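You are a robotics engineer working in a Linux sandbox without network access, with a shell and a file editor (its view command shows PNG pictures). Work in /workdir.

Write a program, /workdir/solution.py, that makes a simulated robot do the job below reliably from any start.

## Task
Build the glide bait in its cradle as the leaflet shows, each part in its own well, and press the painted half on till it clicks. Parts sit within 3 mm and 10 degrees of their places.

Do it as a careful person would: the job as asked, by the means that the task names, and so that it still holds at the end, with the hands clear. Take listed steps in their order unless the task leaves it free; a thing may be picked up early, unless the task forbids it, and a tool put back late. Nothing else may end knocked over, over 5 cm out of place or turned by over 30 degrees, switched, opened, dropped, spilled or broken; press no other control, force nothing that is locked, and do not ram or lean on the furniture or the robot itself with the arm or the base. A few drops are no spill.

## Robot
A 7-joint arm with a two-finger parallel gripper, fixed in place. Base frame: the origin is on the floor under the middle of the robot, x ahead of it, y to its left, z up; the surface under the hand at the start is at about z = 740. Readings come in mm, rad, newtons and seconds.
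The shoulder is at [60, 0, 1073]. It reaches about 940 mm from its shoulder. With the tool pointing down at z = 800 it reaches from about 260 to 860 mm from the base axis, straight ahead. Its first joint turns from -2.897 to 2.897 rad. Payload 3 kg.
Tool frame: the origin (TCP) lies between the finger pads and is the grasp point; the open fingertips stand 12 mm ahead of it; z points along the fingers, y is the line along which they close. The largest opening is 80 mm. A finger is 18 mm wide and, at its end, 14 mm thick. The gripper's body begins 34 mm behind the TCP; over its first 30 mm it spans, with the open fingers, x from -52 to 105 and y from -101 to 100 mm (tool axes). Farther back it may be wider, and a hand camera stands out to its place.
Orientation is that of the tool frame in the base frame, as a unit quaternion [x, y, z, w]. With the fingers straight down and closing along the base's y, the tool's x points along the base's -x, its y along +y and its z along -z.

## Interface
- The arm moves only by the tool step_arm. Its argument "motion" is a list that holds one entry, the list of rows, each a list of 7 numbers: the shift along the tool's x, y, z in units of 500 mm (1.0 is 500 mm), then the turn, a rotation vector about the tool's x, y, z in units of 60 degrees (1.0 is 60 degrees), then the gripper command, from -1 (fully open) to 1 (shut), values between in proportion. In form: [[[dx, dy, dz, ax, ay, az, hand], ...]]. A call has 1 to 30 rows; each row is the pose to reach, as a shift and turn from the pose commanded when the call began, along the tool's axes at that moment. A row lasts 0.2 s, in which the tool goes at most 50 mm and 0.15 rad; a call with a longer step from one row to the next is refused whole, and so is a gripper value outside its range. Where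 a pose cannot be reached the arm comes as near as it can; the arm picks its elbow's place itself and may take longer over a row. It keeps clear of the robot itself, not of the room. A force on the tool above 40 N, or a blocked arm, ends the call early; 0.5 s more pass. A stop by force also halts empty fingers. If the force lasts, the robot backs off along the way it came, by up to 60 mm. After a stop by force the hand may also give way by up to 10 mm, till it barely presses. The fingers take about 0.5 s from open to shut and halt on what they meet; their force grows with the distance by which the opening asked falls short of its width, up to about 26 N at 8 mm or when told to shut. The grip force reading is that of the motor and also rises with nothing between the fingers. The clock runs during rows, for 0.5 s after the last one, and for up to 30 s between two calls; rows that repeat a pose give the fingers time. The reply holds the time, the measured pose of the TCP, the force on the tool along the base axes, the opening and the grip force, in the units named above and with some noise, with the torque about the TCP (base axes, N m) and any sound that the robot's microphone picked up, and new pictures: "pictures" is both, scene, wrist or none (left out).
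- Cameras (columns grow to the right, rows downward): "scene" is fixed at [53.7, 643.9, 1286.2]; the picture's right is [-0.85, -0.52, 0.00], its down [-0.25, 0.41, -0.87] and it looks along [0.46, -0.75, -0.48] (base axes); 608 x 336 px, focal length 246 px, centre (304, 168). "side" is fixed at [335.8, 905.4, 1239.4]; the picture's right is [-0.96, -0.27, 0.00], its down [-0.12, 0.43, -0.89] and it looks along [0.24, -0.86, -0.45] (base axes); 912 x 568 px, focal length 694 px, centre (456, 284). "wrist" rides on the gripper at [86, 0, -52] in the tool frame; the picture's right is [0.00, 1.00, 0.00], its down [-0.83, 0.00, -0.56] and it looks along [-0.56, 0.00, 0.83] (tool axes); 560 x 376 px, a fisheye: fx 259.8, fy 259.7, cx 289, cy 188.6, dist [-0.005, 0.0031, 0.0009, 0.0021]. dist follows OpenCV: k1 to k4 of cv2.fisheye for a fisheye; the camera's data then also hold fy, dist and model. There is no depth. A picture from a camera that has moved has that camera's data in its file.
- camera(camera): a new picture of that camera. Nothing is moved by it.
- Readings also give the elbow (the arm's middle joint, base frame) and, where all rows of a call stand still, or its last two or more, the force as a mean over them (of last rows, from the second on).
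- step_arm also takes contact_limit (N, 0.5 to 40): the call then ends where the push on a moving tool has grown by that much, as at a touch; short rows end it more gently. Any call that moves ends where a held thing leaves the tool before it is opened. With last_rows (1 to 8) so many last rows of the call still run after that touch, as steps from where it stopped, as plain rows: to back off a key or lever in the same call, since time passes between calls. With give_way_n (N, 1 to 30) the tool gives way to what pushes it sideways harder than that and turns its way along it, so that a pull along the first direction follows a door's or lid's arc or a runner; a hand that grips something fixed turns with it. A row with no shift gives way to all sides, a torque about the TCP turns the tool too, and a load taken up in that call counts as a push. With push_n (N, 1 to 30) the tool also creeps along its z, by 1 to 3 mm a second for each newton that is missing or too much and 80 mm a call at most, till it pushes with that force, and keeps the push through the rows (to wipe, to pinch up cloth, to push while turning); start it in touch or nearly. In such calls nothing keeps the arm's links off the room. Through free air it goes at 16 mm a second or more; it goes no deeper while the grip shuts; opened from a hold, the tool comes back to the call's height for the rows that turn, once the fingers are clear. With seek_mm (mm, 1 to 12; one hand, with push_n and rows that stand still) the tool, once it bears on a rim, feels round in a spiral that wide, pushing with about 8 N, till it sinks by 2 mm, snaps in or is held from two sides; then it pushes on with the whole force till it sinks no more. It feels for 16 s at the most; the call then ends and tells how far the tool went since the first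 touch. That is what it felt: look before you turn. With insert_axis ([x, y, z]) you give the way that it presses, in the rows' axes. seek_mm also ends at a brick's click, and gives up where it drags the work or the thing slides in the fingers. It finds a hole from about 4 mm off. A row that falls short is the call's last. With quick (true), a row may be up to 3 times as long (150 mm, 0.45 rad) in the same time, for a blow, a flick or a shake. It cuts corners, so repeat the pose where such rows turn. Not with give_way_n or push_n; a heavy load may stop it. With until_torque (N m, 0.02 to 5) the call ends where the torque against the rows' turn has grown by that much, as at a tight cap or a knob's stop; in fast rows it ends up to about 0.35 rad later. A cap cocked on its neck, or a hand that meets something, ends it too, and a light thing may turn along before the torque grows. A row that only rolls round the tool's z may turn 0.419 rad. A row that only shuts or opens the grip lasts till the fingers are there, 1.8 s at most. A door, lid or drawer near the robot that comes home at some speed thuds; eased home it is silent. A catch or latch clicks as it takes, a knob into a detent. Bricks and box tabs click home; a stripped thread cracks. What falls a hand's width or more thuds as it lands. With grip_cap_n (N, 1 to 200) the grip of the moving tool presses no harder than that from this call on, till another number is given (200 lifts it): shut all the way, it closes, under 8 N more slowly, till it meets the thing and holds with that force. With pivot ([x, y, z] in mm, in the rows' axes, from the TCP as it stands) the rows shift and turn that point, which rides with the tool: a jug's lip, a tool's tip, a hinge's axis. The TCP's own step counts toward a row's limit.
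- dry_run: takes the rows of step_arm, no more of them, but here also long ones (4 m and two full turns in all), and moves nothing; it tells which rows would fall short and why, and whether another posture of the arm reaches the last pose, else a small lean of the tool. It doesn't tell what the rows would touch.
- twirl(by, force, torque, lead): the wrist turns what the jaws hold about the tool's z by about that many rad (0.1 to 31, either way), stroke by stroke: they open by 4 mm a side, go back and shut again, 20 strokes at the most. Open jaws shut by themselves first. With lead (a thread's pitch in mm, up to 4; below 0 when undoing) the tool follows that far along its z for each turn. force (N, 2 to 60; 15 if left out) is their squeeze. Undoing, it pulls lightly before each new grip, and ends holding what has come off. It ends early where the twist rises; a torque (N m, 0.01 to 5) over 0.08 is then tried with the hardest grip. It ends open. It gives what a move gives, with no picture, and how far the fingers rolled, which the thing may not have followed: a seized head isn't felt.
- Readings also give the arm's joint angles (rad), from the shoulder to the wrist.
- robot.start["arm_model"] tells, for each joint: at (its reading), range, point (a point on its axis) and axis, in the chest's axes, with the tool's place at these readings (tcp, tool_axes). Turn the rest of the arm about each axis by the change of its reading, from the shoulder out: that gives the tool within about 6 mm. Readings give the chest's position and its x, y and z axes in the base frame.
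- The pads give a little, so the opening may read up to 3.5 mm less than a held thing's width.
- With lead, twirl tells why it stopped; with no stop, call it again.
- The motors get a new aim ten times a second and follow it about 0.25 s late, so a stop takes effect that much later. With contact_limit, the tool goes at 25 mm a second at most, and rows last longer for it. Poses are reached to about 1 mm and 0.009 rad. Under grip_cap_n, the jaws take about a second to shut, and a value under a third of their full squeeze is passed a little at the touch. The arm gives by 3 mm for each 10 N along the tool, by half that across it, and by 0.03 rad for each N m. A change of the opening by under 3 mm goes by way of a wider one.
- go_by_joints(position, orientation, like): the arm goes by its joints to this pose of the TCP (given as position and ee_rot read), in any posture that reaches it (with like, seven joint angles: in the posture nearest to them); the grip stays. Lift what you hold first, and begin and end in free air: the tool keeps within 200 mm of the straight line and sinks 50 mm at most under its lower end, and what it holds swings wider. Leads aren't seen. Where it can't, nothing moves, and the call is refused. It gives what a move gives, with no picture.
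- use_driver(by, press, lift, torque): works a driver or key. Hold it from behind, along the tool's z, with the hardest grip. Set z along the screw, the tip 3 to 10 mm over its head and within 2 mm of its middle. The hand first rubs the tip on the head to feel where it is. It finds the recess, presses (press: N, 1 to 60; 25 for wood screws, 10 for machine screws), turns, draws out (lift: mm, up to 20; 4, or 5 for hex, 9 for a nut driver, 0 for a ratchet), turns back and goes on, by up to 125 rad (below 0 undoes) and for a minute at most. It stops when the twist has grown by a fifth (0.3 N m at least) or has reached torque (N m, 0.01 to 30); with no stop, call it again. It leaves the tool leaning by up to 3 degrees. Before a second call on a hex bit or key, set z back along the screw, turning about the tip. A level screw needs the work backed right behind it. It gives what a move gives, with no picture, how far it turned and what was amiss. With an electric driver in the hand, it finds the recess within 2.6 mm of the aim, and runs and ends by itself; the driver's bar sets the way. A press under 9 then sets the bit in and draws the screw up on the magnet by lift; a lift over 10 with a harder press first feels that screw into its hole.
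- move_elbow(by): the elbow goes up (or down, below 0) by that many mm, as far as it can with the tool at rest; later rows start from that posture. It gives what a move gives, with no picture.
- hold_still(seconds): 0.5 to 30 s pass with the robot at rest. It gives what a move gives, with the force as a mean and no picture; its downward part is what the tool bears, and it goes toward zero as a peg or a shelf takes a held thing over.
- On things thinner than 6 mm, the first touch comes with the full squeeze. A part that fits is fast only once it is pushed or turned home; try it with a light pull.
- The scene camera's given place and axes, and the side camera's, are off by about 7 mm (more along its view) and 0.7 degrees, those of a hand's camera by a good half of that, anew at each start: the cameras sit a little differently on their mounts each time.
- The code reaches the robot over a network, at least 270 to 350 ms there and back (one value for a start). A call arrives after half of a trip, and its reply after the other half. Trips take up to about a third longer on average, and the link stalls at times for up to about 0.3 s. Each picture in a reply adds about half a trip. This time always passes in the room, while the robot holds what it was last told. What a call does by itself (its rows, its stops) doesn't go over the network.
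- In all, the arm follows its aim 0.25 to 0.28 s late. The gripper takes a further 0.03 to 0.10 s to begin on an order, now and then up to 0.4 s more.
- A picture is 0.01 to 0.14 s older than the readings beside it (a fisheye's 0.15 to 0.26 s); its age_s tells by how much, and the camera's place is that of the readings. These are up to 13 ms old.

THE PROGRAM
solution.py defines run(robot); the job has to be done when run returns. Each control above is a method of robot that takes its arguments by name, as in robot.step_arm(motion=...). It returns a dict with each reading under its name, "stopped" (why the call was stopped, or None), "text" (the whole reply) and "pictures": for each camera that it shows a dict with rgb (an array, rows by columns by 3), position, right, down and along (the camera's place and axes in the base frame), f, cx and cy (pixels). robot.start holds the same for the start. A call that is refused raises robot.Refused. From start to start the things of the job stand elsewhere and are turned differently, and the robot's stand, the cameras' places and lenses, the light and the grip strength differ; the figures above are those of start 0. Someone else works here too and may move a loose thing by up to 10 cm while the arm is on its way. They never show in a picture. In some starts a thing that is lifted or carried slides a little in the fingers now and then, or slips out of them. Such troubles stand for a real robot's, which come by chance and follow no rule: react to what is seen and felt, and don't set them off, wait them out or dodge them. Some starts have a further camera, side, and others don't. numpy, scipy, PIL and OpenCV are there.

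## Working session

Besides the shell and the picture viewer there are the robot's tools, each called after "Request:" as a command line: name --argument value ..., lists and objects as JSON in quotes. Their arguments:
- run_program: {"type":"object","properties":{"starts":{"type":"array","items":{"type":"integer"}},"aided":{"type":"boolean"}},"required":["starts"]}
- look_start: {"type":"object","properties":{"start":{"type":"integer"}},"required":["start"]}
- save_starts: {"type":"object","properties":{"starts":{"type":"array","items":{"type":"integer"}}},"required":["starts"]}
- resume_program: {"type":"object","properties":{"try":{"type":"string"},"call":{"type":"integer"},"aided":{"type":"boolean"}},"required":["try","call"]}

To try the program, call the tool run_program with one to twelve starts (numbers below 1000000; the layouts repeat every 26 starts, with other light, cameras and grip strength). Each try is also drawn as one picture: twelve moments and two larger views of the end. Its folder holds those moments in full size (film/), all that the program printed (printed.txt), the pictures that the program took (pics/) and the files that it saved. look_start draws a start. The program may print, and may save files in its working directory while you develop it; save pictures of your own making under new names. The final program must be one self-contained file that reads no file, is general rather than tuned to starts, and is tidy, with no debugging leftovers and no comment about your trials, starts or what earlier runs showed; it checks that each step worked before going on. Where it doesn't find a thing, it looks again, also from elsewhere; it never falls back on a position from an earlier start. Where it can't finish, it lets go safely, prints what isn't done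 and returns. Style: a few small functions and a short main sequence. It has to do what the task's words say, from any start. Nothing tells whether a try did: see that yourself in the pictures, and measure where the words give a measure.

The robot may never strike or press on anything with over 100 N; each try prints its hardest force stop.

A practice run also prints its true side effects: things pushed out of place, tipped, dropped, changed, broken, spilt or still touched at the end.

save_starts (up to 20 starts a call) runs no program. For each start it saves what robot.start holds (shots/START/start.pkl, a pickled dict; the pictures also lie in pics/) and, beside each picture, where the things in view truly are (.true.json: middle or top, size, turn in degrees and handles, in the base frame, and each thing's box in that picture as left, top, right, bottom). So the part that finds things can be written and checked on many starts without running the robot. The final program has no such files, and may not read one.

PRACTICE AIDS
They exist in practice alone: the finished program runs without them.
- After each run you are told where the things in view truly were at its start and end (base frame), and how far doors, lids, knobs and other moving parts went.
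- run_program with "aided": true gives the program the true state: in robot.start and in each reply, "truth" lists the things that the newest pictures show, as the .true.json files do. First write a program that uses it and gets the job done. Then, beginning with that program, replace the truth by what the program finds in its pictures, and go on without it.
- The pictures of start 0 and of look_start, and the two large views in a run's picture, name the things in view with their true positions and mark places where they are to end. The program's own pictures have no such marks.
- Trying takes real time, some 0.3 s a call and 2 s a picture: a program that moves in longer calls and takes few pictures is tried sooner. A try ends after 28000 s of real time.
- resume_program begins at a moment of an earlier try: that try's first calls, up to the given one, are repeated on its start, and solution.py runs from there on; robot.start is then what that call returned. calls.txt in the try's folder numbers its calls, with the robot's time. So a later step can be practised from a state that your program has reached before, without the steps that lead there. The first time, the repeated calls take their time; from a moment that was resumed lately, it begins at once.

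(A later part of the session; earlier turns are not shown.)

```bash
cd /workdir; cat src/30_view.py src/32_find.py
```

```text
# ------------------------------------------------------------------------------------------------- pictures
class View:
    """A picture of the hand camera.  `mount` is the camera's correction, shared by all views."""

    def __init__(self, picture, tool, opening, mount):
        self.picture, self.rgb, self.tool, self.opening, self.mount = picture, picture["rgb"], tool, opening, mount
        self.focal = np.array([picture["f"], picture["fy"]])
        self.centre, self.dist = np.array([picture["cx"], picture["cy"]]), np.array(picture["dist"])
        axes = np.array([picture["right"], picture["down"], picture["along"]]).T
        self.given = pose(tool[:3, 3], Rot.from_matrix(axes).as_matrix())

    @property
    def camera(self):
        return self.given @ self.mount

    @property
    def eye(self):
        return self.camera[:3, 3]

    def project(self, points):
        q = apply(inv(self.camera), points)
        r = np.hypot(q[..., 0], q[..., 1]) + 1e-9
        off_axis = np.arctan2(r, q[..., 2])
        bent = off_axis * np.polyval(np.r_[self.dist[::-1], 1], off_axis ** 2)
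        return q[..., :2] * (bent / r)[..., None] * self.focal + self.centre

    def sees(self, points, between=False):
        """Which points lie in the picture, ahead of the fingers or, if asked for, between and beside them."""
        uv = self.project(points)
        ok = (uv[..., 1] > 4) & (norm(uv - self.centre, axis=-1) < 262)
        local, eye = apply(inv(self.tool), points), apply(inv(self.tool), self.eye)
        x, z = (FINGER_HALF + 1, TIP + 1) if not between else (24, -30)
        ok &= (local[..., 0] - eye[0]) * (z - eye[2]) > (local[..., 2] - eye[2]) * (x - eye[0])
        if between:
            for side in (1, -1):
                y0, y1 = sorted([side * (self.opening / 2 + 0.2), side * (self.opening / 2 + FINGER_THICK + 3)])
                ok &= ~behind_box(local, eye, (-FINGER_HALF - 0.5, y0, -40), (FINGER_HALF + 0.5, y1, TIP + 0.5))
        return ok

    def sample(self, image, points):
        """The values of an image (of any scale) where the points, a 2-D array of them, show."""
        scale = image.shape[0] / self.rgb.shape[0]
        return lookup(image, (self.project(points) + 0.5) * scale - 0.5)

    @cached_property
    def plain(self):
        """The same view without fine patterns, such as painted scales."""
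        return View({**self.picture, "rgb": cv2.medianBlur(self.rgb, 9)}, self.tool, self.opening, self.mount)

    @cached_property
    def tensor(self):
        """Products of the relative colour gradients, at twice the picture's scale."""
        image = cv2.resize(self.rgb.astype(np.float32), None, fx=2, fy=2, interpolation=cv2.INTER_CUBIC)
        image = cv2.GaussianBlur(image, (0, 0), 1.1)
        level = 4 * (cv2.GaussianBlur(image, (0, 0), 7) + 12)
        gx, gy = cv2.Sobel(image, -1, 1, 0) / level, cv2.Sobel(image, -1, 0, 1) / level
        return np.dstack([cv2.transform(g, np.ones((1, 3))) for g in (gx * gx, gx * gy, gy * gy)])

    def edge_strength(self, uv, normals):
        """The squared relative gradient along the normals, less that across them."""
        J = lookup(self.tensor, uv * 2 + 0.5)
        nx, ny = normals[..., 0], normals[..., 1]
        along = J[..., 0] * nx * nx + 2 * J[..., 1] * nx * ny + J[..., 2] * ny * ny
        return np.maximum(3 * along - 2 * (J[..., 0] + J[..., 2]), 0)


def lookup(image, uv):
    uv = uv.astype(np.float32)
    return cv2.remap(image, uv[..., 0], uv[..., 1], cv2.INTER_LINEAR, borderMode=cv2.BORDER_REPLICATE)


def edginess(strength):
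    """0 to 1: how surely a squared gradient is an edge."""
    return strength / (strength + 0.05 ** 2)


def seen_edges(shape, T, view, between=False):
    """The shape's edges in a picture: points, pixels, normals, pixels moved per mm of shift, lengths in pixels."""
    P, tangent, length = shape.edges(T, view.eye)
    keep = view.sees(P, between)
    P, tangent, length = P[keep], tangent[keep], length[keep]
    uv = view.project(P[:, None] + 0.1 * np.eye(4, 3, -1))
    slope = (uv[:, 1:] - uv[:, :1]) / 0.1
    normals = unit(np.einsum("nk,nkd->nd", tangent, slope))[:, ::-1] * (1, -1)
    pull = np.einsum("nkd,nd->nk", slope, normals)
    return P, uv[:, 0], normals, pull, length * norm(pull, axis=1)


def edge_offsets(view, uv, normals, reach):
    """How far along its normal each point is drawn by the edges within about `reach` pixels, and how firmly."""
    steps = np.linspace(-2.5, 2.5, int(11 + 3 * reach)) * reach
    strength = view.edge_strength(uv[:, None] + normals[:, None] * steps[:, None], normals[:, None])
    kernel = np.exp(-0.5 * (steps / reach) ** 2)
    weights = strength * kernel
    offsets = weights @ steps / (weights.sum(1) + 1e-9)
    return offsets * (1 + 0.7 / reach ** 2), edginess(weights.sum(1) / kernel.sum() * max(1, reach / 1.5))


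def fit(shape, T, views, reaches, spread, axes=np.eye(3), calibrate=False, between=False):
    """Moves the pose T till the shape's edges lie on those of the pictures.  `spread` tells how far T may be off,
    in mm and degrees along the given axes of the thing's frame.  With `calibrate` the camera's mount is fitted too."""
    first, size, axes = T, 12 if calibrate else 6, np.kron(np.eye(2), axes)
    prior = np.eye(size) / 100
    prior[:6, :6] = axes / np.square(spread) @ axes.T
    for reach in np.repeat(reaches, 3):
        back = inv(T) @ first
        H, g = prior, prior[:, :6] @ np.r_[back[:3, 3], rotvec(back)]
        for view in (view.plain if shape.painted else view for view in views):
            P, uv, normals, pull, length = seen_edges(shape, T, view, between)
            if len(P) < 4:
                continue
            offsets, firm = edge_offsets(view, uv, normals, reach)
            J = np.hstack([sign * np.hstack([pull @ F[:3, :3], np.radians(np.cross(P - F[:3, 3], pull) @ F[:3, :3])])
                           for sign, F in ((1, T), (-1, view.camera))[:size // 6]])
            weights = firm * length / 6 / (reach ** 2 + offsets ** 2)
            H, g = H + J.T * weights @ J, g + J.T * weights @ offsets
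        step = np.linalg.solve(H, g)
        T = T @ pose(step[:3], rot(*step[3:6]))
        if calibrate:
            views[0].mount[:] = views[0].mount @ pose(step[6:9], rot(*step[9:]))
    return T


def match(shape, T, views, between=False):
    """How much of the shape's edges the pictures bear out: the share, and the length in pixels."""
    found, total = 0, 1e-9
    for view in (view.plain if shape.painted else view for view in views):
        _, uv, normals, _, length = seen_edges(shape, T, view, between)
        if len(uv):
            found += edginess(view.edge_strength(uv[:, None], normals[:, None]))[:, 0] @ length
            total += length.sum()
    return found / total, total


# ------------------------------------------------------------------------------------------------- finding things
def plane_points(frame, xs, ys, z):
    """A map of points on a level plane: rows go with y, columns with x."""
    return apply(frame, at_height(np.stack(np.meshgrid(xs, ys), -1), z))


def likeness(name, scale):
    """A rough top view of one of the three large things on the wooden board."""
    xs, ys = np.arange(-168, 168.), np.arange(-48, 48.) if name == "cradle" else np.arange(-40, 40.)
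    xy = grid(ys, xs)[:, ::-1]
    image = np.tile(np.float32((150, 105, 60)), (len(xy), 1))
    if name == "cradle":
        image[inside(rectangle(*CRADLE[:4]), xy)] = (55, 55, 55)
    image[inside(OUTLINE, xy)] = COLOURS[name]
    if name == "lower half":
        image[(norm(xy[:, None] - [well[1:] for well in LEAFLET], axis=2) < 6).any(1)] = (70, 60, 45)
    image = cv2.GaussianBlur(image.reshape(len(ys), len(xs), 3), (0, 0), 2)
    return np.log(cv2.resize(image, None, fx=1 / scale, fy=1 / scale, interpolation=cv2.INTER_AREA) + 10)


def spot(name, view, z, scale=4):
    """The pose in which the large thing looks most like the picture, and how like it is (1 at best)."""
    span, image, best = np.arange(-700, 701, scale), likeness(name, scale), (-1, None)
    frame = pose(at_height(view.eye[:2] + 150 * unit(view.camera[:2, 2]), 0))
    points = plane_points(frame, span, span, z)
    top = np.log(view.sample(cv2.GaussianBlur(view.rgb, (0, 0), 0.7), points).astype(np.float32) + 10)
    unseen = ~view.sees(points)
    top[unseen] = top[~unseen].mean(0) + np.random.default_rng(0).normal(0, 0.3, (unseen.sum(), 3))
    for yaw in range(0, 180, 3):
        turned = cv2.warpAffine(top, cv2.getRotationMatrix2D((len(span) // 2,) * 2, yaw, 1), top.shape[:2],
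                                borderMode=cv2.BORDER_REFLECT)
        for flip in (0, 1):
            scores = cv2.matchTemplate(turned, np.rot90(image, 2 * flip).copy(), cv2.TM_CCOEFF_NORMED)
            _, score, _, corner = cv2.minMaxLoc(scores)
            if score > best[0]:
                xy = span[0] + scale * (corner + (np.array(image.shape[1::-1]) - 1) / 2)
                best = score, frame @ pose(R=rot(z=yaw)) @ pose((*xy, z), rot(z=180 * flip))
    return best[::-1]


def oddness(top):
    """How much each point of a top view stands out from the straight bands that run through it."""
    odd = []
    for axis in (0, 1):
        coarse = cv2.resize(top, None, fx=1 / (1 + 3 * axis), fy=1 / (4 - 3 * axis), interpolation=cv2.INTER_AREA)
        band = median_filter(coarse, size=(1, 23, 1) if axis else (23, 1, 1))
        difference = top - cv2.resize(band, top.shape[1::-1])
        grey = difference.mean(2, keepdims=True)
        odd.append(np.sqrt(grey[..., 0] ** 2 + 4 * np.square(difference - grey).sum(2)))
    return np.minimum(np.minimum(*odd), 0.8)


def mosaic(views, frame):
    """The bench from above: its oddness, its logarithmic colour less the table's, where it was seen, and the
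    table's colour."""
    points = plane_points(frame, MAP_X, MAP_Y, BOARD_Z)
    total = np.zeros(points.shape[:2] + (5,), np.float32)
    for view in views:
        rays = view.eye - points
        weight = np.clip((unit(rays)[..., 2] - 0.55) / 0.3, 0, 1) * (200 / norm(rays, axis=2)) ** 2
        x, y, w, h = cv2.boundingRect((weight > 0).astype(np.uint8))
        box = np.s_[y:y + h, x:x + w]
        top = np.log(view.sample(cv2.GaussianBlur(view.rgb, (0, 0), 0.6), points[box]).astype(np.float32) + 8)
        total[box] += np.dstack([oddness(top), top, np.ones((h, w))]) * (weight[box] * view.sees(points[box]))[..., None]
    seen, mean = total[..., 4] > 0.1, total / (total[..., 4:] + 1e-6)
    table = np.median(mean[seen & (MAP_Y < BOARD[2] - 10)[:, None]], 0)
    return mean[..., 0] * seen, mean[..., 1:4] - table[1:4], seen, table[1:4]


def edge_maps(view, middle, half=170):
    """Blurred maps of the edges round a point, one below the other for eight directions, and their corner."""
    corner = np.round(view.project(middle)) - half
    uv = np.stack(np.meshgrid(np.arange(2 * half), np.arange(2 * half)), -1) + corner
    maps = [edginess(view.edge_strength(uv, np.array([np.cos(a), np.sin(a)]))) for a in np.arange(8) * np.pi / 8]
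    return np.vstack([cv2.GaussianBlur(m.astype(np.float32), (0, 0), 1.5) for m in maps]), corner


def rough_poses(kind, views, middle, doubt, grounds, ups):
    """Poses of a part within `doubt` of a point, for each way that it may lie, with the best-fitting ones first."""
    shape, found, thin = SHAPES[kind], [], 1 + (kind in PLATES) + (doubt > 6)
    maps = [edge_maps(view, middle) for view in views]
    centre = (shape.points.max(0) + shape.points.min(0)) / 2
    size = norm(shape.points - centre, axis=1).max()
    shifts = at_height(grid(*[np.linspace(-1, 1, 2 * doubt + 5) * (doubt + size / 2.5)] * 2), 0)
    for up in ups:
        turns = [0] if kind in RADII and up[2] > 0.99 else np.linspace(0, 360, int(12 + 1.8 * size), endpoint=False)
        for R, ground in ((rot(z=turn) @ swing(up, UP), ground) for turn in turns for ground in grounds):
            T = pose(at_height(middle[:2] - (R @ centre)[:2], ground - (shape.points @ R[2]).min()), R)
            scores = np.zeros(len(shifts))
            for view, (image, corner) in zip(views, maps):
                P, uv, normals, _, length = (a[::thin] for a in seen_edges(shape, T, view))
                if len(P):
                    sheet = np.round(np.arctan2(normals[:, 1], normals[:, 0]) * 8 / np.pi) % 8 * image.shape[1]
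                    moved = view.project(P.mean(0) + shifts) - view.project(P.mean(0))
                    spots = np.clip((uv - corner)[:, None] + moved, 0, image.shape[1] - 1)
                    scores += length @ (lookup(image, spots + sheet[:, None, None] * (0, 1)) - 0.25)
            found.append((scores.max(), pose(shifts[scores.argmax()]) @ T))
    return [T for _, T in sorted(found, key=lambda item: -item[0])]


def merit(kind, T, views, between=False):
    share, length = match(SHAPES[kind], T, views, between)
    return (share - 0.4) * np.sqrt(length)


def tint_at(point, views, grey):
    spots = point + grid(*[[-1.5, 0, 1.5]] * 3)[None]
    colour = np.median(np.log(np.vstack([view.sample(view.rgb, spots)[0] for view in views]) + 8.), 0) - grey
    return colour[::2] - colour[1]


def rest_ups(kind):
    """The directions in a part that may point up when it rests on level ground."""
    return np.array([UP, *unit(np.array(RESTS[kind], float))])


def rested(kind, T):
    """The pose T, turned into the nearest way of resting if it differs from that by no more than a fit may."""
    ups = rest_ups(kind)
    if kind in RADII:
        ups = np.array([UP, -UP, unit(T[2, :3] * (1, 1, 0))])
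    elif kind in WIRES:
        ups = np.vstack([ups, ups @ equals(kind)[1, :3, :3]])
    up = ups[angle(ups, T[2, :3]).argmin()]
    near = angle(up, T[2, :3]) < (3 if kind in PLATES else 7)
    return pose(T[:3, 3], swing(T[:3, :3] @ up, UP) @ T[:3, :3]) if near else T


def identify(thing, views, grounds, others, leaning):
    """Which of its kinds the thing is and how it lies, apart from the other parts, whose points are given.
    With `leaning` it need not rest on level ground."""
    found = []
    for kind in thing.kinds:
        rough = rough_poses(kind, views, thing.middle, thing.doubt, grounds, rest_ups(kind))[:10]
        if leaning:
            middle = thing.middle if thing.doubt <= 6 else Thing([], None).put(kind, rough[0]).middle
            ups = SPHERE[(SPHERE @ rest_ups(kind).T).max(1) > 0.6]
            rough += rough_poses(kind, views, middle, 6, grounds, ups)[:10]
        found += [(kind, fit(SHAPES[kind], T, views, NEAR, (10, 10, 10, 20, 20, 20))) for T in rough]
    return max(found, key=lambda item: merit(*item, views) - 100 * any(norm(item[1][:3, 3] - p) < 6 for p in others))
```

```bash
cd /workdir; cat src/40_arm.py src/50_bench.py
```

```text
# ------------------------------------------------------------------------------------------------- the arm
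def azimuth(p):
    return np.degrees(np.arctan2(p[..., 1] - SHOULDER[1], p[..., 0] - SHOULDER[0]))


def to_turns(T):
    """Tool poses as rows of x, y, z, a lean about x and about y, and a yaw on the side that the wrist allows."""
    axis = np.cross(-UP, T[..., :3, 2])
    lean = unit(axis) * angle(-UP, T[..., :3, 2])[..., None]
    level = Rot.from_rotvec(-lean, degrees=True).as_matrix() @ T[..., :3, :3] @ DOWN
    middle = azimuth(T[..., :3, 3]) + WRIST_MIDDLE
    yaw = (np.degrees(np.arctan2(level[..., 1, 0], level[..., 0, 0])) - middle + 180) % 360 - 180 + middle
    return np.concatenate([T[..., :3, 3], lean[..., :2], yaw[..., None]], -1)


def from_turns(q):
    lean, yaw = Rot.from_rotvec(q[..., 3:] * (1, 1, 0), degrees=True), Rot.from_rotvec(q[..., 3:] * UP, degrees=True)
    return pose(q[..., :3], (lean * yaw).as_matrix() @ DOWN)


def path(poses, step=40, turn=7.5):
    """The poses in steps from the first of the given ones through the others, with a halt at each."""
    corners, steps = to_turns(np.array(poses)), []
    for a, b in zip(corners[:-1], corners[1:]):
        n = max(norm(b[:3] - a[:3]) / step, norm(b[3:] - a[3:]) / turn)
        steps += list(np.linspace(a, b, int(n) + 2))
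    return from_turns(np.array(steps[1:]))


def in_reach(T, spare=0):
    """Which of the tool poses the arm can take."""
    p, along = T[..., :3, 3] - SHOULDER, T[..., :3, 2]
    side = unit(np.cross(UP, p))
    wrist = p - 207 * along - 88 * unit(np.cross(along, side))
    span, out = norm(wrist, axis=-1), np.cross(side, UP)
    forearm = np.arccos(np.clip((392.8 ** 2 + span ** 2 - 326.6 ** 2) / (2 * 392.8 * span), -1, 1))
    lean_out = np.arctan2(np.sum(along * out, -1), -along[..., 2])
    bend = 77.9 - np.degrees(lean_out + forearm - np.arcsin(wrist[..., 2] / span))
    roll = to_turns(T)[..., 5] - azimuth(T[..., :3, 3]) - WRIST_MIDDLE
    return (span < 712 - spare) & (span > 270) & (bend > spare - 27) & (abs(roll) < 152 - spare)


class Arm:
    """The robot, with the pose last commanded (`aim`), the one last measured (`tool`) and the sounds heard."""

    def __init__(self, robot):
        self.robot, self.reply, self.sounds = robot, robot.start, ""
        self.aim, self.grip = self.tool, self.reply["opening"]
        self.mount = pose(CAMERA_AT @ CAMERA_AXES)

    @property
    def tool(self):
        return pose(self.reply["position"], Rot.from_quat(self.reply["ee_rot"]).as_matrix())

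    def send(self, poses, **options):
        """One call of step_arm.  Tells whether it ran to its end."""
        steps = inv(self.aim) @ np.array(poses)
        rows = np.c_[steps[:, :3, 3] / 500, rotvec(steps) / 60, np.full(len(steps), max(1 - self.grip / 40, -1))]
        self.reply = self.robot.step_arm(motion=[rows.tolist()], **options)
        self.sounds += str(self.reply.get("heard", ""))
        note("HEARD", self.reply["heard"]) if self.reply.get("heard") else 0  #dev
        done = not self.reply["stopped"] and "out of reach" not in self.reply["text"]
        if "on the row's line" in self.reply["text"]:
            line = unit((poses[-1] - self.aim)[:3, 3])
            self.aim = pose(line * (line @ (self.tool - self.aim)[:3, 3])) @ self.aim
        else:
            self.aim = poses[-1] if done else self.tool
        return done

    def move(self, *poses, step=40, rest=0, pictures="none", **options):
        """Moves through the poses and rests there for so many rows.  Tells whether nothing stopped it."""
        steps = path([self.aim, *poses], step)
        steps = [*steps, *[steps[-1]] * rest]
        while len(steps) > 22:
            if not self.send(steps[:20], **options):
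                return False
            steps = steps[20:]
        return self.send(steps, pictures=pictures, **options)

    def go(self, *poses, **options):
        if not self.move(*poses, **options):
            raise Trouble(self.reply["stopped"] or "the arm fell short")

    def fingers(self, opening):
        self.grip = opening
        self.send([self.aim])

    def holds(self, width):
        """Whether the shut fingers hold something of that width, or of any if it is None."""
        return self.reply["opening"] > 1 and (width is None or width - 4.2 < self.reply["opening"] < width + 1.5)

    def picture(self, *poses, step=40):
        """Moves through the poses and takes a picture at rest.  The aim, only roughly known after a stop, is
        drawn a little toward the pose measured there."""
        self.go(*poses, step=step, rest=4, pictures="wrist")
        off = inv(self.aim) @ self.tool
        note("off", (self.tool - self.aim)[:3, 3], rotvec(off))  #dev
        self.aim = self.aim @ pose(0.12 * off[:3, 3], rot(*0.12 * rotvec(off)))
        return View(self.reply["pictures"]["wrist"], self.tool, self.reply["opening"], self.mount)


def aimed(target, R, distance, right=0, up=20):
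    """The tool pose, turned by R, in whose picture the target shows so many degrees off the middle."""
    ray = unit(np.stack(np.broadcast_arrays(np.tan(np.radians(right)), -np.tan(np.radians(up)), 1), -1))
    local = CAMERA_AT + np.asarray(distance)[..., None] * ray @ CAMERA_AXES.T
    return pose(target - np.einsum("...ij,...j->...i", R, local), R)


# ------------------------------------------------------------------------------------------------- the bench
HAND = np.vstack([box_points(low, high, 14 if high[2] > -100 else 28) for low, high in HAND_BOXES])
HAND = HAND[(HAND[:, 2] > -62) | (abs(HAND[:, 0]) > 53) | (abs(HAND[:, 1]) > 54) | (abs(HAND[:, 0]) == 34)]
FINGER = np.vstack([box_points((-FINGER_HALF, 0, -4), (FINGER_HALF, FINGER_THICK, TIP), 6),
                    box_points((-FINGER_HALF, 2, -30), (FINGER_HALF, 24, -17), 9)])


def finger_points(opening):
    one = FINGER + (0, opening / 2, 0)
    return np.vstack([one, one * (1, -1, 1)])


def cells(points):
    """The rows and columns of bench points in the maps."""
    return tuple(np.clip(np.round(points[..., k] - axis[0]), 0, len(axis) - 1).astype(int)
                 for k, axis in ((1, MAP_Y), (0, MAP_X)))


def grown(image, by):
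    return cv2.dilate(image.astype(np.uint8) if image.dtype == bool else image,
                      cv2.getStructuringElement(cv2.MORPH_ELLIPSE, (2 * by + 1,) * 2))


def stamp(heights, points, top=None):
    """Raises a height map under the convex outline of the points."""
    hull = cv2.convexHull(np.int32(cells(points)[::-1]).T)
    x, y, w, h = cv2.boundingRect(hull)
    mask, box = cv2.fillConvexPoly(np.zeros((h, w), np.uint8), np.int32(hull - (x, y)), 1), heights[y:y + h, x:x + w]
    np.maximum(box, points[:, 2].max() if top is None else top, out=box, where=mask > 0)


def fixtures(sheet=pose((0, SHEET_FOOT, 0))):
    """The height map of what stands on the bench anyway, with the middle of the leaflet's foot at the given pose."""
    heights = np.full((len(MAP_Y), len(MAP_X)), TABLE_Z, np.float32)
    for box in [BOARD, CRADLE, WALL, *BLOCKS]:
        stamp(heights, rectangle(*box[:4]), box[4])
    for box in BINS:
        stamp(heights, rounded(*box[:4], 20), box[4])
    for post in POSTS:
        stamp(heights, circle(4, 8, post), 0)
    x, y, _ = np.moveaxis(plane_points(inv(sheet), MAP_X, MAP_Y, 0), -1, 0)
    return np.maximum(heights, TABLE_Z + y * SHEET_SLOPE * (abs(x) < SHEET_HALF + 1), dtype=np.float32)


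def sheet_pose(brightness):
    """Where the leaflet's foot and its sides part the light paper from the dark table in a map."""
    x, y, turn = grid(np.arange(-24, 25, 2), SHEET_FOOT + np.arange(-10, 24), np.arange(-5, 5.1, 0.5)).T
    poses, rise = pose(np.c_[x, y, 0 * x], rot(z=turn)), 0
    for inward, sign in ((2, 1), (-2, -1)):
        rim = np.vstack([grid(np.arange(-200, 201, 16), [inward]),
                         grid((SHEET_HALF - inward) * np.array([1, -1]), np.arange(3, 12))])
        rise += sign * brightness[cells(apply(poses, at_height(rim, 0)))].sum(1)
    return poses[rise.argmax()] @ pose((0, (BOARD_Z - TABLE_Z) / 2, 0))


class Thing:
    """Something loose.  Till it has been located, only the kinds it may be, its rough outline, how much it stands
    out (weight) and how far off it may lie (doubt) are known."""

    def __init__(self, kinds, outline, weight=1., doubt=6):
        self.kinds, self.outline, self.weight, self.doubt, self.T = kinds, outline, weight, doubt, None

    @property
    def middle(self):
        return (self.outline.min(0) + self.outline.max(0)) / 2

    def put(self, kind, T):
        self.kinds, self.T, self.outline, self.doubt = [kind], T, apply(T, SHAPES[kind].points), 6
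        if kind == "painted half":
            self.outline = apply(T, at_height(OUTLINE, HALF_THICK))
        return self

    def covers(self, point):
        return norm(self.outline[:, :2] - point[:2], axis=1).min() < 9

    def solids(self):
        """Convex pieces that cover it: a part's peg is taller than its wire or plate."""
        if self.T is None or self.kinds[0] in RADII or self.kinds[0] in COLOURS:
            return [self.outline]
        peg = (abs(SHAPES[self.kinds[0]].points[:, :2]) < (6.1, 3.1)).all(1)
        return [self.outline[peg], self.outline[~peg]]


class Bench:
    """What is known of the bench: its frame, the halves, the loose parts and the seated ones by their wells.
    `face` is the bait's frame, which has some play in the cradle; `give` is how far the hand may nudge the leaflet
    and the bins back."""

    def __init__(self, frame):
        self.frame, self.face, self.ground, self.grey, self.give = frame, frame, fixtures(), None, 0
        self.halves, self.loose, self.seated = {}, [], {}

    def local(self, points):
        return apply(inv(self.frame), points)

    def well(self, well):
        return self.face @ pose((*well[1:], SEAT_Z))

    def put_half(self, name, T):
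        self.halves[name] = Thing([], None).put(name, T)

    def follow(self, views):
        """Follows the bait's play in the cradle.  Tells whether the pictures show it there."""
        shape = face_shape([well for well in LEAFLET if well not in self.seated])
        T = fit(shape, self.face, views, (5, *NEAR), (1, 1, 0.02, 0.005, 0.005, 0.4))
        note("face", (inv(self.frame) @ T)[:3, 3], heading(inv(self.frame) @ T), match(shape, T, views))  #dev
        if match(shape, T, views)[0] < 0.45:
            return False
        self.face = T
        self.put_half("lower half", T)
        for well, thing in self.seated.items():
            thing.put(well[0], self.well(well))
        return True

    def heights(self, without=None):
        behind = (MAP_Y > BOARD[3] + 1)[:, None]
        heights = np.where(behind, np.minimum(self.ground, np.roll(self.ground, self.give, 0)), self.ground)
        for thing in [*self.halves.values(), *self.loose, *self.seated.values()]:
            for solid in thing.solids() if thing is not without and thing.weight > 0.2 else []:
                stamp(heights, self.local(solid))
        return heights

    def grounds(self, thing):
        """The heights of the level grounds near a thing, in the base frame."""
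        around = at_height(grid(*[np.arange(-thing.doubt - 8, thing.doubt + 9)] * 2), 0)
        near = self.heights(thing)[cells(self.local(thing.middle + around))]
        levels = [z for z in (TABLE_Z, BOARD_Z, CRADLE_Z, 0) if (abs(near - z) < 0.5).sum() > 40]
        return self.frame[2, 3] + np.array(levels or [np.median(near)])

    def gaps(self, tools, opening, without=None, load=np.zeros((0, 3))):
        """For each tool pose, the least height over what is under them: of the fingers with their load, and of
        the hand less a margin."""
        tools = (inv(self.frame) @ tools).astype(np.float32)
        for points, heights in ((np.vstack([finger_points(opening), load]), grown(self.heights(without), 1)),
                                (HAND, grown(self.heights(), 7) + 2)):
            moved = (apply(batch, points) for batch in np.array_split(tools, len(tools) // 500 + 1))
            yield np.concatenate([(P[..., 2] - heights[cells(P)]).min(1) for P in moved])

    def room(self, *pose_and_opening, **carried):
        return np.minimum(*self.gaps(*pose_and_opening, **carried))

    def take_stock(self, views):
        """Lists the loose things in the pictures: fins by their colour, the others by standing out."""
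        odd, colour, free, self.grey = mosaic(views, self.frame)
        tint = cv2.GaussianBlur(colour[..., ::2] - colour[..., 1:2], (0, 0), 1)
        hue = np.where(free & (norm(tint, axis=2) > 0.6), np.degrees(np.arctan2(tint[..., 1], tint[..., 0])), 180)
        self.ground, self.loose = fixtures(sheet_pose(colour.mean(2))), []
        for cloth in patches(abs(hue + 5) < 20, 2500):
            stamp(self.ground, cloth, CLOTH_TOP)
        taken = self.heights() > CRADLE_Z - 1
        free &= ~taken
        doubtful = (grown(taken & (MAP_Y < BOARD[3])[:, None], 14) | grown(self.ground > BOARD_Z + 1, 4)) > 0
        for kind, (low, high) in HUES.items():
            found = patches(free & (hue > low) & (hue < high), 200)
            sizes = [np.minimum(norm(tint[cells(p)], axis=1), 2) @ np.where(doubtful[cells(p)], 0.3, 1) for p in found]
            if found and all(well[0] != kind for well in self.seated):
                fin = Thing([kind], self.rough_outline(found[np.argmax(sizes)]))
                self.loose.append(fin)
        free &= self.heights() == self.ground
        doubtful |= grown(self.heights() > self.ground, 16) > 0
        odd, tint = cv2.GaussianBlur(odd * free, (0, 0), 4), cv2.GaussianBlur(tint, (0, 0), 1.7)
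        for j, i in np.argwhere((odd == grown(odd, 10)) & (odd > 0.14) & free):
            off = {kind: norm(tint[j, i] - TINTS[kind]) for kind in TINTS}
            kinds = [kind for kind in TINTS if off[kind] < min(off.values()) + 0.25]
            outline = self.rough_outline(circle(8, 8, (MAP_X[i], MAP_Y[j])))
            self.loose.append(Thing(kinds, outline, odd[j, i] * (0.25 if doubtful[j, i] else 1)))

    def mislay(self, kind, point):
        """Lists a part as lying somewhere round a point."""
        self.loose.append(Thing([kind], self.rough_outline(circle(20, 8, self.local(point)[:2])), 3, doubt=24))
        return self.loose[-1]

    def rough_outline(self, xy):
        ground = min(np.median(self.ground[cells(xy)]), CRADLE_Z)
        return apply(self.frame, np.vstack([at_height(xy, ground), at_height(xy, ground + 19)]))


def patches(mask, least):
    """The bench points of each patch of a map with so many cells at least, the largest first."""
    _, labels, stats, _ = cv2.connectedComponentsWithStats(cv2.morphologyEx(np.uint8(mask), cv2.MORPH_OPEN, np.ones((3, 3))))
    large = [k + 1 for k in np.argsort(-stats[1:, 4]) if stats[k + 1, 4] >= least]
    return [np.argwhere(labels == k)[:, ::-1] + (MAP_X[0], MAP_Y[0]) for k in large]
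```

```bash
cd /workdir; cat src/60_plan.py src/70_look.py
```

```text
# ------------------------------------------------------------------------------------------------- planning
def route(bench, start, end, opening, **carried):
    """The lowest clear way between two tool poses, as the poses to go through."""
    ways = [[end]]
    for lift, back in grid([0, 15, 35, 70, 120, 180], [0, 50, 120]):
        top = max(start[2, 3], end[2, 3]) + lift
        ways.append([pose(at_height(T[:2, 3] - back * unit(T[:2, 3] - SHOULDER[:2]), top), T[:3, :3])
                     for T in (start, end)] + [end])
    steps = [path([start, *way], 9, 5) for way in ways]
    gaps = np.split(bench.room(np.concatenate([[start, end], *steps]), opening, **carried),
                    np.cumsum([2] + [len(s) for s in steps[:-1]]))
    enough = min(gaps[0].min() - 0.5, 8)
    faults = [max(enough - gap.min(), 0) + 0.5 * (~in_reach(s, -4)).sum() for gap, s in zip(gaps[1:], steps)]
    return ways[np.argmin(faults)]


def awkwardness(tools):
    """A cost for tool poses that lean, twist the wrist or lie at the edge of the arm's reach."""
    q = to_turns(tools)
    roll = q[:, 5] - azimuth(q[:, :3]) - WRIST_MIDDLE
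    return np.square(norm(q[:, 3:5], axis=1) / 30) + np.square(roll / 150) ** 2 + 0.7 * ~in_reach(tools, 14)


def next_look(bench, thing, earlier, tool, opening):
    """A tool pose for a close, open view of the thing from another side than in the earlier ones, or None."""
    size = norm(thing.outline[:, :2] - thing.middle[:2], axis=1).max()
    yaw, pitch, farther, right, up = grid(np.arange(0, 360, 15), [-20, 0, 15], [0, 25, 60, 110], [-28, 0, 28],
                                          [-5, 19]).T
    yaw = yaw + to_turns(tool)[5]
    tools = aimed(thing.middle, rot(z=yaw) @ rot(y=pitch) @ DOWN, 90 + 0.8 * size + farther, right, up)
    rays = apply(tools, [CAMERA_AT])[:, 0] - thing.middle
    cost = farther / 25 + awkwardness(tools) + np.maximum(angle(rays, UP) - 30, 0) / 8 + 0.5 * (right == 0)
    cost += abs(to_turns(tools)[:, 5] - to_turns(tool)[5]) / 70
    if earlier:
        cost += np.maximum(50 - np.min([angle(rays, view.eye - thing.middle) for view in earlier], 0), 0) / 6
    sights = bench.local(thing.middle + unit(rays)[:, None] * np.arange(18, 110, 4)[:, None])
    cost += 6 * (sights[..., 2] < grown(bench.ground, 9)[cells(sights)]).any(1)
    cost += 12 * (sights[..., 2] < bench.ground[cells(sights)]).any(1)
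    cost[~in_reach(tools, 6) | (bench.room(tools, opening) < 8)] = np.inf
    return tools[cost.argmin()] if np.isfinite(cost.min()) else None


def grips_on(kind, side, width, face, pitches):
    """The grips on two faces of a peg, whose half sizes are given; `side` turns y across them."""
    pitch, deep, aside = grid(pitches, np.arange(-5, 8), np.arange(-10, 11, 2)).T
    tools = pose(R=side @ rot(y=pitch) @ DOWN) @ pose(np.c_[aside, 0 * deep, deep - TIP])
    touching = grid(np.linspace(-face[0], face[0], 6), [0], np.linspace(-face[1], face[1], 16)) @ side.T
    x, _, z = np.moveaxis(apply(inv(tools), touching), -1, 0)
    cover = np.clip(np.minimum(FINGER_HALF - abs(x), TIP - z) / 2 + 0.5, 0, 1).mean(1) * face[1] / 7.5
    x, y, z = np.moveaxis(apply(inv(tools), SHAPES[kind].points), -1, 0)
    in_the_way = (abs(y) > width / 2 + 0.3) & (abs(x) < FINGER_HALF + 1.1) & (z < TIP + 1.1) | (z < -28)
    ok = (cover > 0.12) & ~in_the_way.any(1)
    cost = 14 * np.maximum(0.38 - cover, 0) + np.square(aside / 7) + np.maximum(deep - 3, 0) / 10
    return tools[ok], np.full(ok.sum(), width), cost[ok]


@cache
def grips(kind):
    """The ways to hold a part: tool poses in its frame, the widths between the fingers, and costs."""
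    if kind in RADII:
        r = RADII[kind]
        sets = [(rot(), 2 * r, (1, 7.5), np.arange(-90, 90, 5)), (rot(x=90), 18, (0.7 * r, 0.7 * r), [0])]
    else:
        sets = [(rot(z=turn), *((12, (2.5, 7.5)) if turn % 180 else (6, (5, 7.5))), np.arange(-180, 180, 6))
                for turn in (0, 90, 180, 270)]
        sets += [(rot(x=turn) @ rot(y=90), 18, (2, 5), np.arange(0, 360, 15)) for turn in (-90, 90)]
    return [np.concatenate(column) for column in zip(*[grips_on(kind, *one) for one in sets])]


def righted(kind, T):
    """The part's pose and those into which the closing fingers would tip a leaning peg, each with the angle and
    with the width that the fingers have to close on for it."""
    up, found = T[2, :3], [(T, 0, 0)]
    for k, width, axis in ((0, 12, (0, 1, 0)), (1, 6, (-1, 0, 0))) if kind not in RADII else ():
        lean = np.degrees(np.arctan(up[k] / (up[2] + 1e-9)))
        if 6 < abs(lean) < 52 and abs(up[1 - k]) < 0.6:
            foot = pose(np.eye(3)[k] * (1 - width / 2) * np.sign(up[k]) - 9 * UP * np.sign(up[2]))
            found += [(T @ foot @ pose(R=rot(*np.multiply(axis, share * lean))) @ inv(foot), abs(share * lean), width)
                      for share in (0.35, 0.7, 1)]
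    return found


class Plan(NamedTuple):
    """How to take a part: the tool's pose for it, the grip in the part's frame, and where the part is to go."""
    pick: np.ndarray
    grip: np.ndarray
    width: float
    opening: float
    place: np.ndarray
    into_well: bool
    cost: float


def cheapest(bench, tools, costs, opening, without):
    """For each grip (a column of tool poses), the best of those that are in reach and clear: its row and cost."""
    costs = np.where(-tools[..., 2, 2] > 0.55, costs, np.inf)
    open_ = np.isfinite(costs)
    costs[open_] += np.where(in_reach(tools[open_]), awkwardness(tools[open_]), np.inf)
    openings = np.broadcast_to(opening, costs.shape)
    for width in np.unique(openings):
        chosen = np.isfinite(costs) & (openings == width)
        if chosen.any():
            fingers, hand = bench.gaps(tools[chosen], width, without)
            costs[chosen] += np.where(np.minimum(fingers, hand) > 0.6, 0.5 / np.maximum(fingers, 0.6)
                                      + 2 / (np.maximum(hand, 0) + 1), np.inf)
    return costs.argmin(0), costs.min(0)


def plan_move(bench, thing, places, place_costs, into_well):
    """The best way to take the thing to one of the places (poses of the part), or None."""
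    kind = thing.kinds[0]
    holds, widths, costs = grips(kind)
    short = np.maximum(1 - apply(holds, [(-FINGER_HALF, 0, TIP), (FINGER_HALF, 0, TIP)])[..., 2].min(1), 0)
    if into_well:
        over_plate = (widths == 12) | (kind != "tail fin")
        costs = np.where((short < 4) & (holds[:, 2, 2] < -0.8) & over_plate, costs + short / 2.5, np.inf)
    usable = np.flatnonzero(np.isfinite(costs))
    variants = [(T @ S, *rest) for T, *rest in righted(kind, thing.T) for S in equals(kind)]
    starts, tips, needed = map(np.array, zip(*variants))
    tipping = np.where((needed[:, None] == widths[usable]) | (tips[:, None] == 0), tips[:, None] / 14, np.inf)
    gaps = 8 + 2 * np.round(tips / 5)[:, None]
    picks = starts[:, None] @ holds[usable]
    rows, pick_costs = cheapest(bench, picks, tipping + costs[usable], widths[usable] + gaps, thing)
    order = np.argsort(pick_costs)[:np.isfinite(pick_costs).sum()]
    turns = np.unique(np.round(holds[usable[order], :3, :3], 3) + 0, axis=0, return_inverse=True)[1]
    best = [k for turn in np.unique(turns) for k in order[turns == turn][:40 if into_well else 12]]
    if not best:
        return None
    chosen = usable[best]
    ends = places[:, None] @ pose(short[chosen, None] * UP * into_well)
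    spots, total = cheapest(bench, ends @ holds[chosen], place_costs[:, None] + pick_costs[best], widths[chosen], thing)
    k = total.argmin()
    if np.isinf(total[k]):
        return None
    row, g = rows[best[k]], chosen[k]
    return Plan(picks[row, best[k]], holds[g], widths[g], widths[g] + gaps[row, 0], ends[spots[k], k], into_well, total[k])


def plan_insertion(bench, thing, well):
    places = bench.well(well) @ np.array([S for S in equals(well[0]) if S[2, 2] > 0])
    return plan_move(bench, thing, places, np.zeros(len(places)), True)


def free_spot(bench, thing):
    """A point of the table in front of the cradle with nothing near it."""
    heights = bench.heights(thing)
    spots = [xy for xy in grid([0, 90, -90, 180, -180, 270, -270], [-160, -210])
             if heights[cells(xy + grid(*[np.arange(-80, 81, 2)] * 2))].max() < BOARD_Z - 1]
    if not spots:
        raise Trouble("there is no room on the table")
    spot = min(spots, key=lambda xy: norm(xy - bench.local(thing.middle)[:2] / 3))
    return apply(bench.frame, at_height(spot, TABLE_Z))


def standing(kind, R, spot):
    """The poses of a part, turned by R, that just touches the table at the spot."""
    return pose(spot - (R[..., 2, :] @ SHAPES[kind].points.T).min(-1)[..., None] * UP, R)


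def plan_parking(bench, thing):
    """A way to stand the thing up on a free spot of the table, or else to lay it there."""
    kind, spot = thing.kinds[0], free_spot(bench, thing)
    tilts = np.array([(0, 0), (6, 0), (-6, 0), (0, 6), (0, -6), (0, 12), (0, -12)])
    upright = rot(*tilts.T), np.square(norm(tilts, axis=1) / 6)
    as_it_lies = (thing.T @ equals(kind))[:, :3, :3], np.zeros(len(equals(kind)))
    for stances, costs in upright, as_it_lies:
        yaw, k = grid(np.arange(0, 360, 30), np.arange(len(costs))).T
        R = rot(z=yaw) @ stances[k]
        astray = angle(R[:, :, 0], bench.face[:3, 0]) / 90 * (kind not in RADII)
        plan = plan_move(bench, thing, standing(kind, R, spot), costs[k] + astray, False)
        if plan:
            return plan


def plan_fetching(bench, thing):
    """A way to bring a part out of a far or tight place, holding it by whatever comes between the fingers."""
    kind, plans = thing.kinds[0], []
    yaw, pitch, roll, aside, high = grid(np.arange(0, 360, 10), [-32, -20, 0, 20, 32, 42, 50], [-12, 0, 12],
                                         [-14, -7, 0, 7, 14], [1.5, 5, 10]).T
    R = rot(z=yaw) @ rot(y=pitch) @ rot(x=roll) @ DOWN
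    tools = pose(thing.T[:3, 3], R) @ pose(np.c_[aside, 0 * aside, 0 * aside - TIP])
    lowest = apply(tools, finger_points(24))[..., 2].min(1)
    tools = tools @ pose(((thing.outline[:, 2].min() + high - lowest) / R[:, 2, 2])[:, None] * UP)
    for tool in tools[in_reach(tools)]:
        x, y, z = apply(inv(tool), thing.outline).T
        between, firm = (abs(x) < FINGER_HALF + 1.5) & (z < TIP + 1.5), (abs(x) < FINGER_HALF - 1) & (z < TIP - 2)
        if firm.sum() > 10 and np.ptp(y[between]) < 50 and z.min() > -28:
            tool = tool @ pose((0, (y[between].min() + y[between].max()) / 2, 0))
            plans.append((tool, 40 / firm.sum() + np.ptp(y[between]) / 10, 4 * np.ceil(np.ptp(y[between]) / 4) + 6))
    if plans:
        tools, costs, openings = map(np.array, zip(*plans))
        costs = cheapest(bench, tools[None], costs[None], openings[None], thing)[1]
        if np.isfinite(costs.min()):
            pick, spot = tools[costs.argmin()], free_spot(bench, thing)
            place = standing(kind, rot(z=azimuth(spot) - azimuth(pick[:3, 3])) @ thing.T[:3, :3], spot)
            return Plan(pick, inv(thing.T) @ pick, None, openings[costs.argmin()], place, False, costs.min())


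def plan_step(bench, thing, well):
    """What to do with a part next: take it to its well, or first to the table where it can be held better."""
    for bench.give in (0, 8, 16, 24):
        plan = plan_insertion(bench, thing, well)
        if not plan or plan.cost > 7 and thing.weight < 2:
            plan = plan_parking(bench, thing) or plan_fetching(bench, thing) or plan
        if plan:
            break
    note("give", bench.give) if bench.give else 0  #dev
    bench.give = 0
    return plan


# ------------------------------------------------------------------------------------------------- looking
def way(arm, bench, end, **carried):
    return route(bench, arm.aim, end, arm.reply["opening"], **carried)


def overview(arm, bench, name):
    """The rough pose of the cradle or of a half, from high above."""
    tag("overview")  #dev
    for turn in (22, -8, 52):
        tool = pose(SHOULDER * (1, 1, 0) + rot(z=turn) @ (516, 0, 1020), rot(z=turn) @ DOWN)
        view = arm.picture(*way(arm, bench, tool) if bench else [tool])
        T, likely = spot(name, view, TABLE_TOP + (33 if name == "lower half" else 23))
        note("spot", name, T[:3, 3], heading(T), likely)  #dev
        if likely > 0.5:
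            return T
    raise Trouble(f"the {name} is not to be seen")


def look_over(arm, bench, T, count):
    """Pictures of a large thing from poses that differ as much as can be."""
    along, yaw, pitch, right = grid([-75, 0, 75], np.linspace(-1, 1, 9) * (30 + 10 * count), [-12, 0, 28], [-20, 20]).T
    R = rot(z=azimuth(T[:3, 3]) + WRIST_MIDDLE + yaw) @ rot(y=pitch) @ DOWN
    tools = aimed(apply(T, along[:, None] * (1, 0, 0)), R, 165, right, 12)
    tools = tools[in_reach(tools, 10) & (bench.room(tools, 80) > 15)]
    if not len(tools):
        raise Trouble("there is no room for a look")
    q, chosen = to_turns(tools) / (100, 100, 100, 25, 25, 80), [awkwardness(tools).argmin()]
    while len(chosen) < count:
        chosen.append(norm(q[:, None] - q[chosen], axis=2).min(1).argmax())
    return [arm.picture(*way(arm, bench, tools[k])) for k in sorted(chosen, key=lambda k: q[k, 5])]


def locate_large(arm, bench, name, T=None, calibrate=False):
    """The exact pose of the cradle or of a half, which is expected at T, if that is given.  The painted half's
    outline tells little about its tilt, so a level pose on one of the grounds is preferred for it."""
    shape, mount = SHAPES[name], arm.mount.copy()
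    for _ in range(3):
        T = overview(arm, bench, name) if T is None else T
        tag("cal" if calibrate else name)  #dev
        views, found = look_over(arm, bench, T, 8 if calibrate else 5 if shape.painted else 3), []
        starts = [(T, (30, 30, 10, 2, 2, 10), 0)]
        starts += [(pose(at_height(T[:2, 3], bench.frame[2, 3] + z), rot(z=heading(T))), LEVEL, credit)
                   for z, credit in LID_LEVELS if shape.painted]
        for (start, spread, credit), flip in product(starts, (0, 180)):
            arm.mount[:] = mount
            T = fit(shape, start @ pose(R=rot(z=flip)), views, FAR, spread, calibrate=calibrate)
            found.append((match(shape, T, views)[0] + credit, T, arm.mount.copy()))
        share, T, arm.mount[:] = max(found, key=lambda item: item[0])
        note("located", name, bench.local(T[:3, 3]), rotvec(inv(bench.frame) @ T), [f[0] for f in found])  #dev
        if share > 0.72:
            return T
        T, arm.mount[:] = None, mount
    raise Trouble(f"the {name} could not be located")


def get_bearings(arm):
    """Finds the bench and the lower half, and calibrates the camera on the way."""
    frame = raised(overview(arm, None, "cradle"), -CRADLE_Z)
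    bench = Bench(frame if apply(inv(frame), SHOULDER)[1] < 0 else frame @ pose(R=rot(z=180)))
    bench.put_half("lower half", locate_large(arm, bench, "lower half", calibrate=True))
    note("mount", arm.mount[:3, 3] - CAMERA_AT @ CAMERA_AXES, rotvec(arm.mount))  #dev
    bench.frame = bench.face = levelled(locate_large(arm, bench, "cradle", bench.frame))
    return bench


def survey(arm, bench, shift=0):
    """Goes over the whole bench and lists the loose parts."""
    views = []
    tag("survey")  #dev
    for k, x in enumerate((-390, -220, 50, 230, 410)):
        for y in (-190, -70, 50, 170)[::(-1) ** (k + 1)]:
            tool = bench.frame @ pose((x + shift, y + 86 - shift, TABLE_Z + 147), rot(z=90) @ DOWN)
            while not in_reach(tool, 8) and norm(tool[:2, 3]) > 500:
                tool[:2, 3] -= 10 * unit(tool[:2, 3] - SHOULDER[:2])
            views.append(arm.picture(*way(arm, bench, tool)))
    bench.take_stock(views)
    note("stock", [(t.kinds[0][:3], *bench.local(t.middle)[:2].round().astype(int).tolist(), round(float(t.weight), 2)) for t in bench.loose if t.weight > 0.17])  #dev


def locate(arm, bench, thing):
    """Finds out what the thing is and how it lies.  Returns the pictures of it, or None if nothing is there."""
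    views = []
    others = [other.T[:3, 3] for other in (*bench.loose, *bench.seated.values())
              if other.T is not None and other is not thing]
    tag("locate")  #dev
    while len(views) < 4 and (tool := next_look(bench, thing, views, arm.aim, arm.reply["opening"])) is not None:
        views.append(arm.picture(*way(arm, bench, tool)))
        if len(views) < 2:
            continue
        kind, T = identify(thing, views, bench.grounds(thing), others, leaning=len(views) > 2)
        share, tint = match(SHAPES[kind], T, views)[0], tint_at(T[:3, 3], views, bench.grey)
        if RADII.get(kind) == 6:
            kind = min(("weight", "rattle"), key=lambda kind: norm(tint - TINTS[kind]))
        note("see", thing.kinds, thing.weight, kind, bench.local(T[:3, 3]), "up", T[2, :3], share, tint, T=T, kind=kind)  #dev
        if share > (0.6 if len(views) == 2 else 0.52) and norm(tint - TINTS.get(kind, tint)) < 0.65:
            thing.put(kind, rested(kind, T)).weight = max(thing.weight, 0.3)
            bench.loose = [other for other in bench.loose if other.T is not None or not thing.covers(other.middle)]
            return views
        if share < (0.33 if thing.weight > 0.2 else 0.5):
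            break
    bench.loose.remove(thing)


def find(arm, bench, kind):
    """A loose part of the kind, located, and the pictures of it.  Fainter marks are looked at only after new
    surveys."""
    for least, shift in ((0.2, 25), (0.08, -20), (0, None)):
        for thing in sorted(bench.loose, key=lambda thing: -thing.weight):
            if kind in thing.kinds and thing.weight > least and thing in bench.loose:
                views = locate(arm, bench, thing)
                if views and thing.kinds == [kind]:
                    return thing, views
        if shift is not None:
            survey(arm, bench, shift)
    raise Trouble(f"no {kind} is to be found")


def seat_height(bench, well, views):
    """How far the peg in a well stands above its place; infinite if it is not seen there."""
    shape, place = SHAPES[well[0]], bench.well(well)
    starts = [raised(place, z) for z in (0, 3, 6, 9)]
    if well[0] in PLATES:
        out = unit(shape.points.mean(0) * (1, 1, 0))
        edge = pose(out * (38 if well[0] == "tail fin" else 11))
        starts += [place @ edge @ pose(R=rot(*tilt * np.cross(UP, out))) @ inv(edge) for tilt in (3, 6, 9, 12)]
    found = [fit(shape, T, views, NEAR[1:], (0.3, 0.3, 2, 2, 2, 2), between=True) for T in starts]
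    share, height = max([(match(shape, T, views, True)[0], (T - place)[2, 3]) for T in found if (T - place)[2, 3] > -2]
                        + [(0.45, np.inf)])
    note("seat", well[0], height, share)  #dev
    return height


def look_at(arm, bench, thing, count):
    """Close pictures of a thing from different sides."""
    views = []
    tag("look at")  #dev
    for _ in range(count):
        tool = next_look(bench, thing, views, arm.aim, arm.reply["opening"])
        views += [] if tool is None else [arm.picture(*way(arm, bench, tool))]
    return views


def in_hand(kind, held, view):
    """The held thing's pose in the tool's frame: as before, unless the picture shows that it has slid."""
    shape, T = SHAPES[kind], view.tool @ held
    starts = [view.tool @ pose((x, 0, z)) @ held for x, z in grid([0, -3, 3, -6, 6, -9, 9], [0, -3, 3])]
    found = [fit(shape, start, [view], NEAR, (2, 0.2, 1, 0.5, 5, 0.5), held[:3, :3].T, between=True) for start in starts]
    best = max(found, key=lambda T: merit(kind, T, [view], True))
    slide = norm(apply(best, shape.points) - apply(T, shape.points), axis=1).max()
    note("in hand", (inv(view.tool) @ best - held)[:3, 3], held[:3, :3] @ rotvec(inv(T) @ best), slide, match(shape, T, [view], True)[0], match(shape, best, [view], True)[0], view.opening, T=best, T0=T, kind=kind)  #dev
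    gain = match(shape, best, [view], True)[0] - match(shape, T, [view], True)[0]
    return inv(view.tool) @ best if slide > 2.5 and gain > 0.2 else held
```

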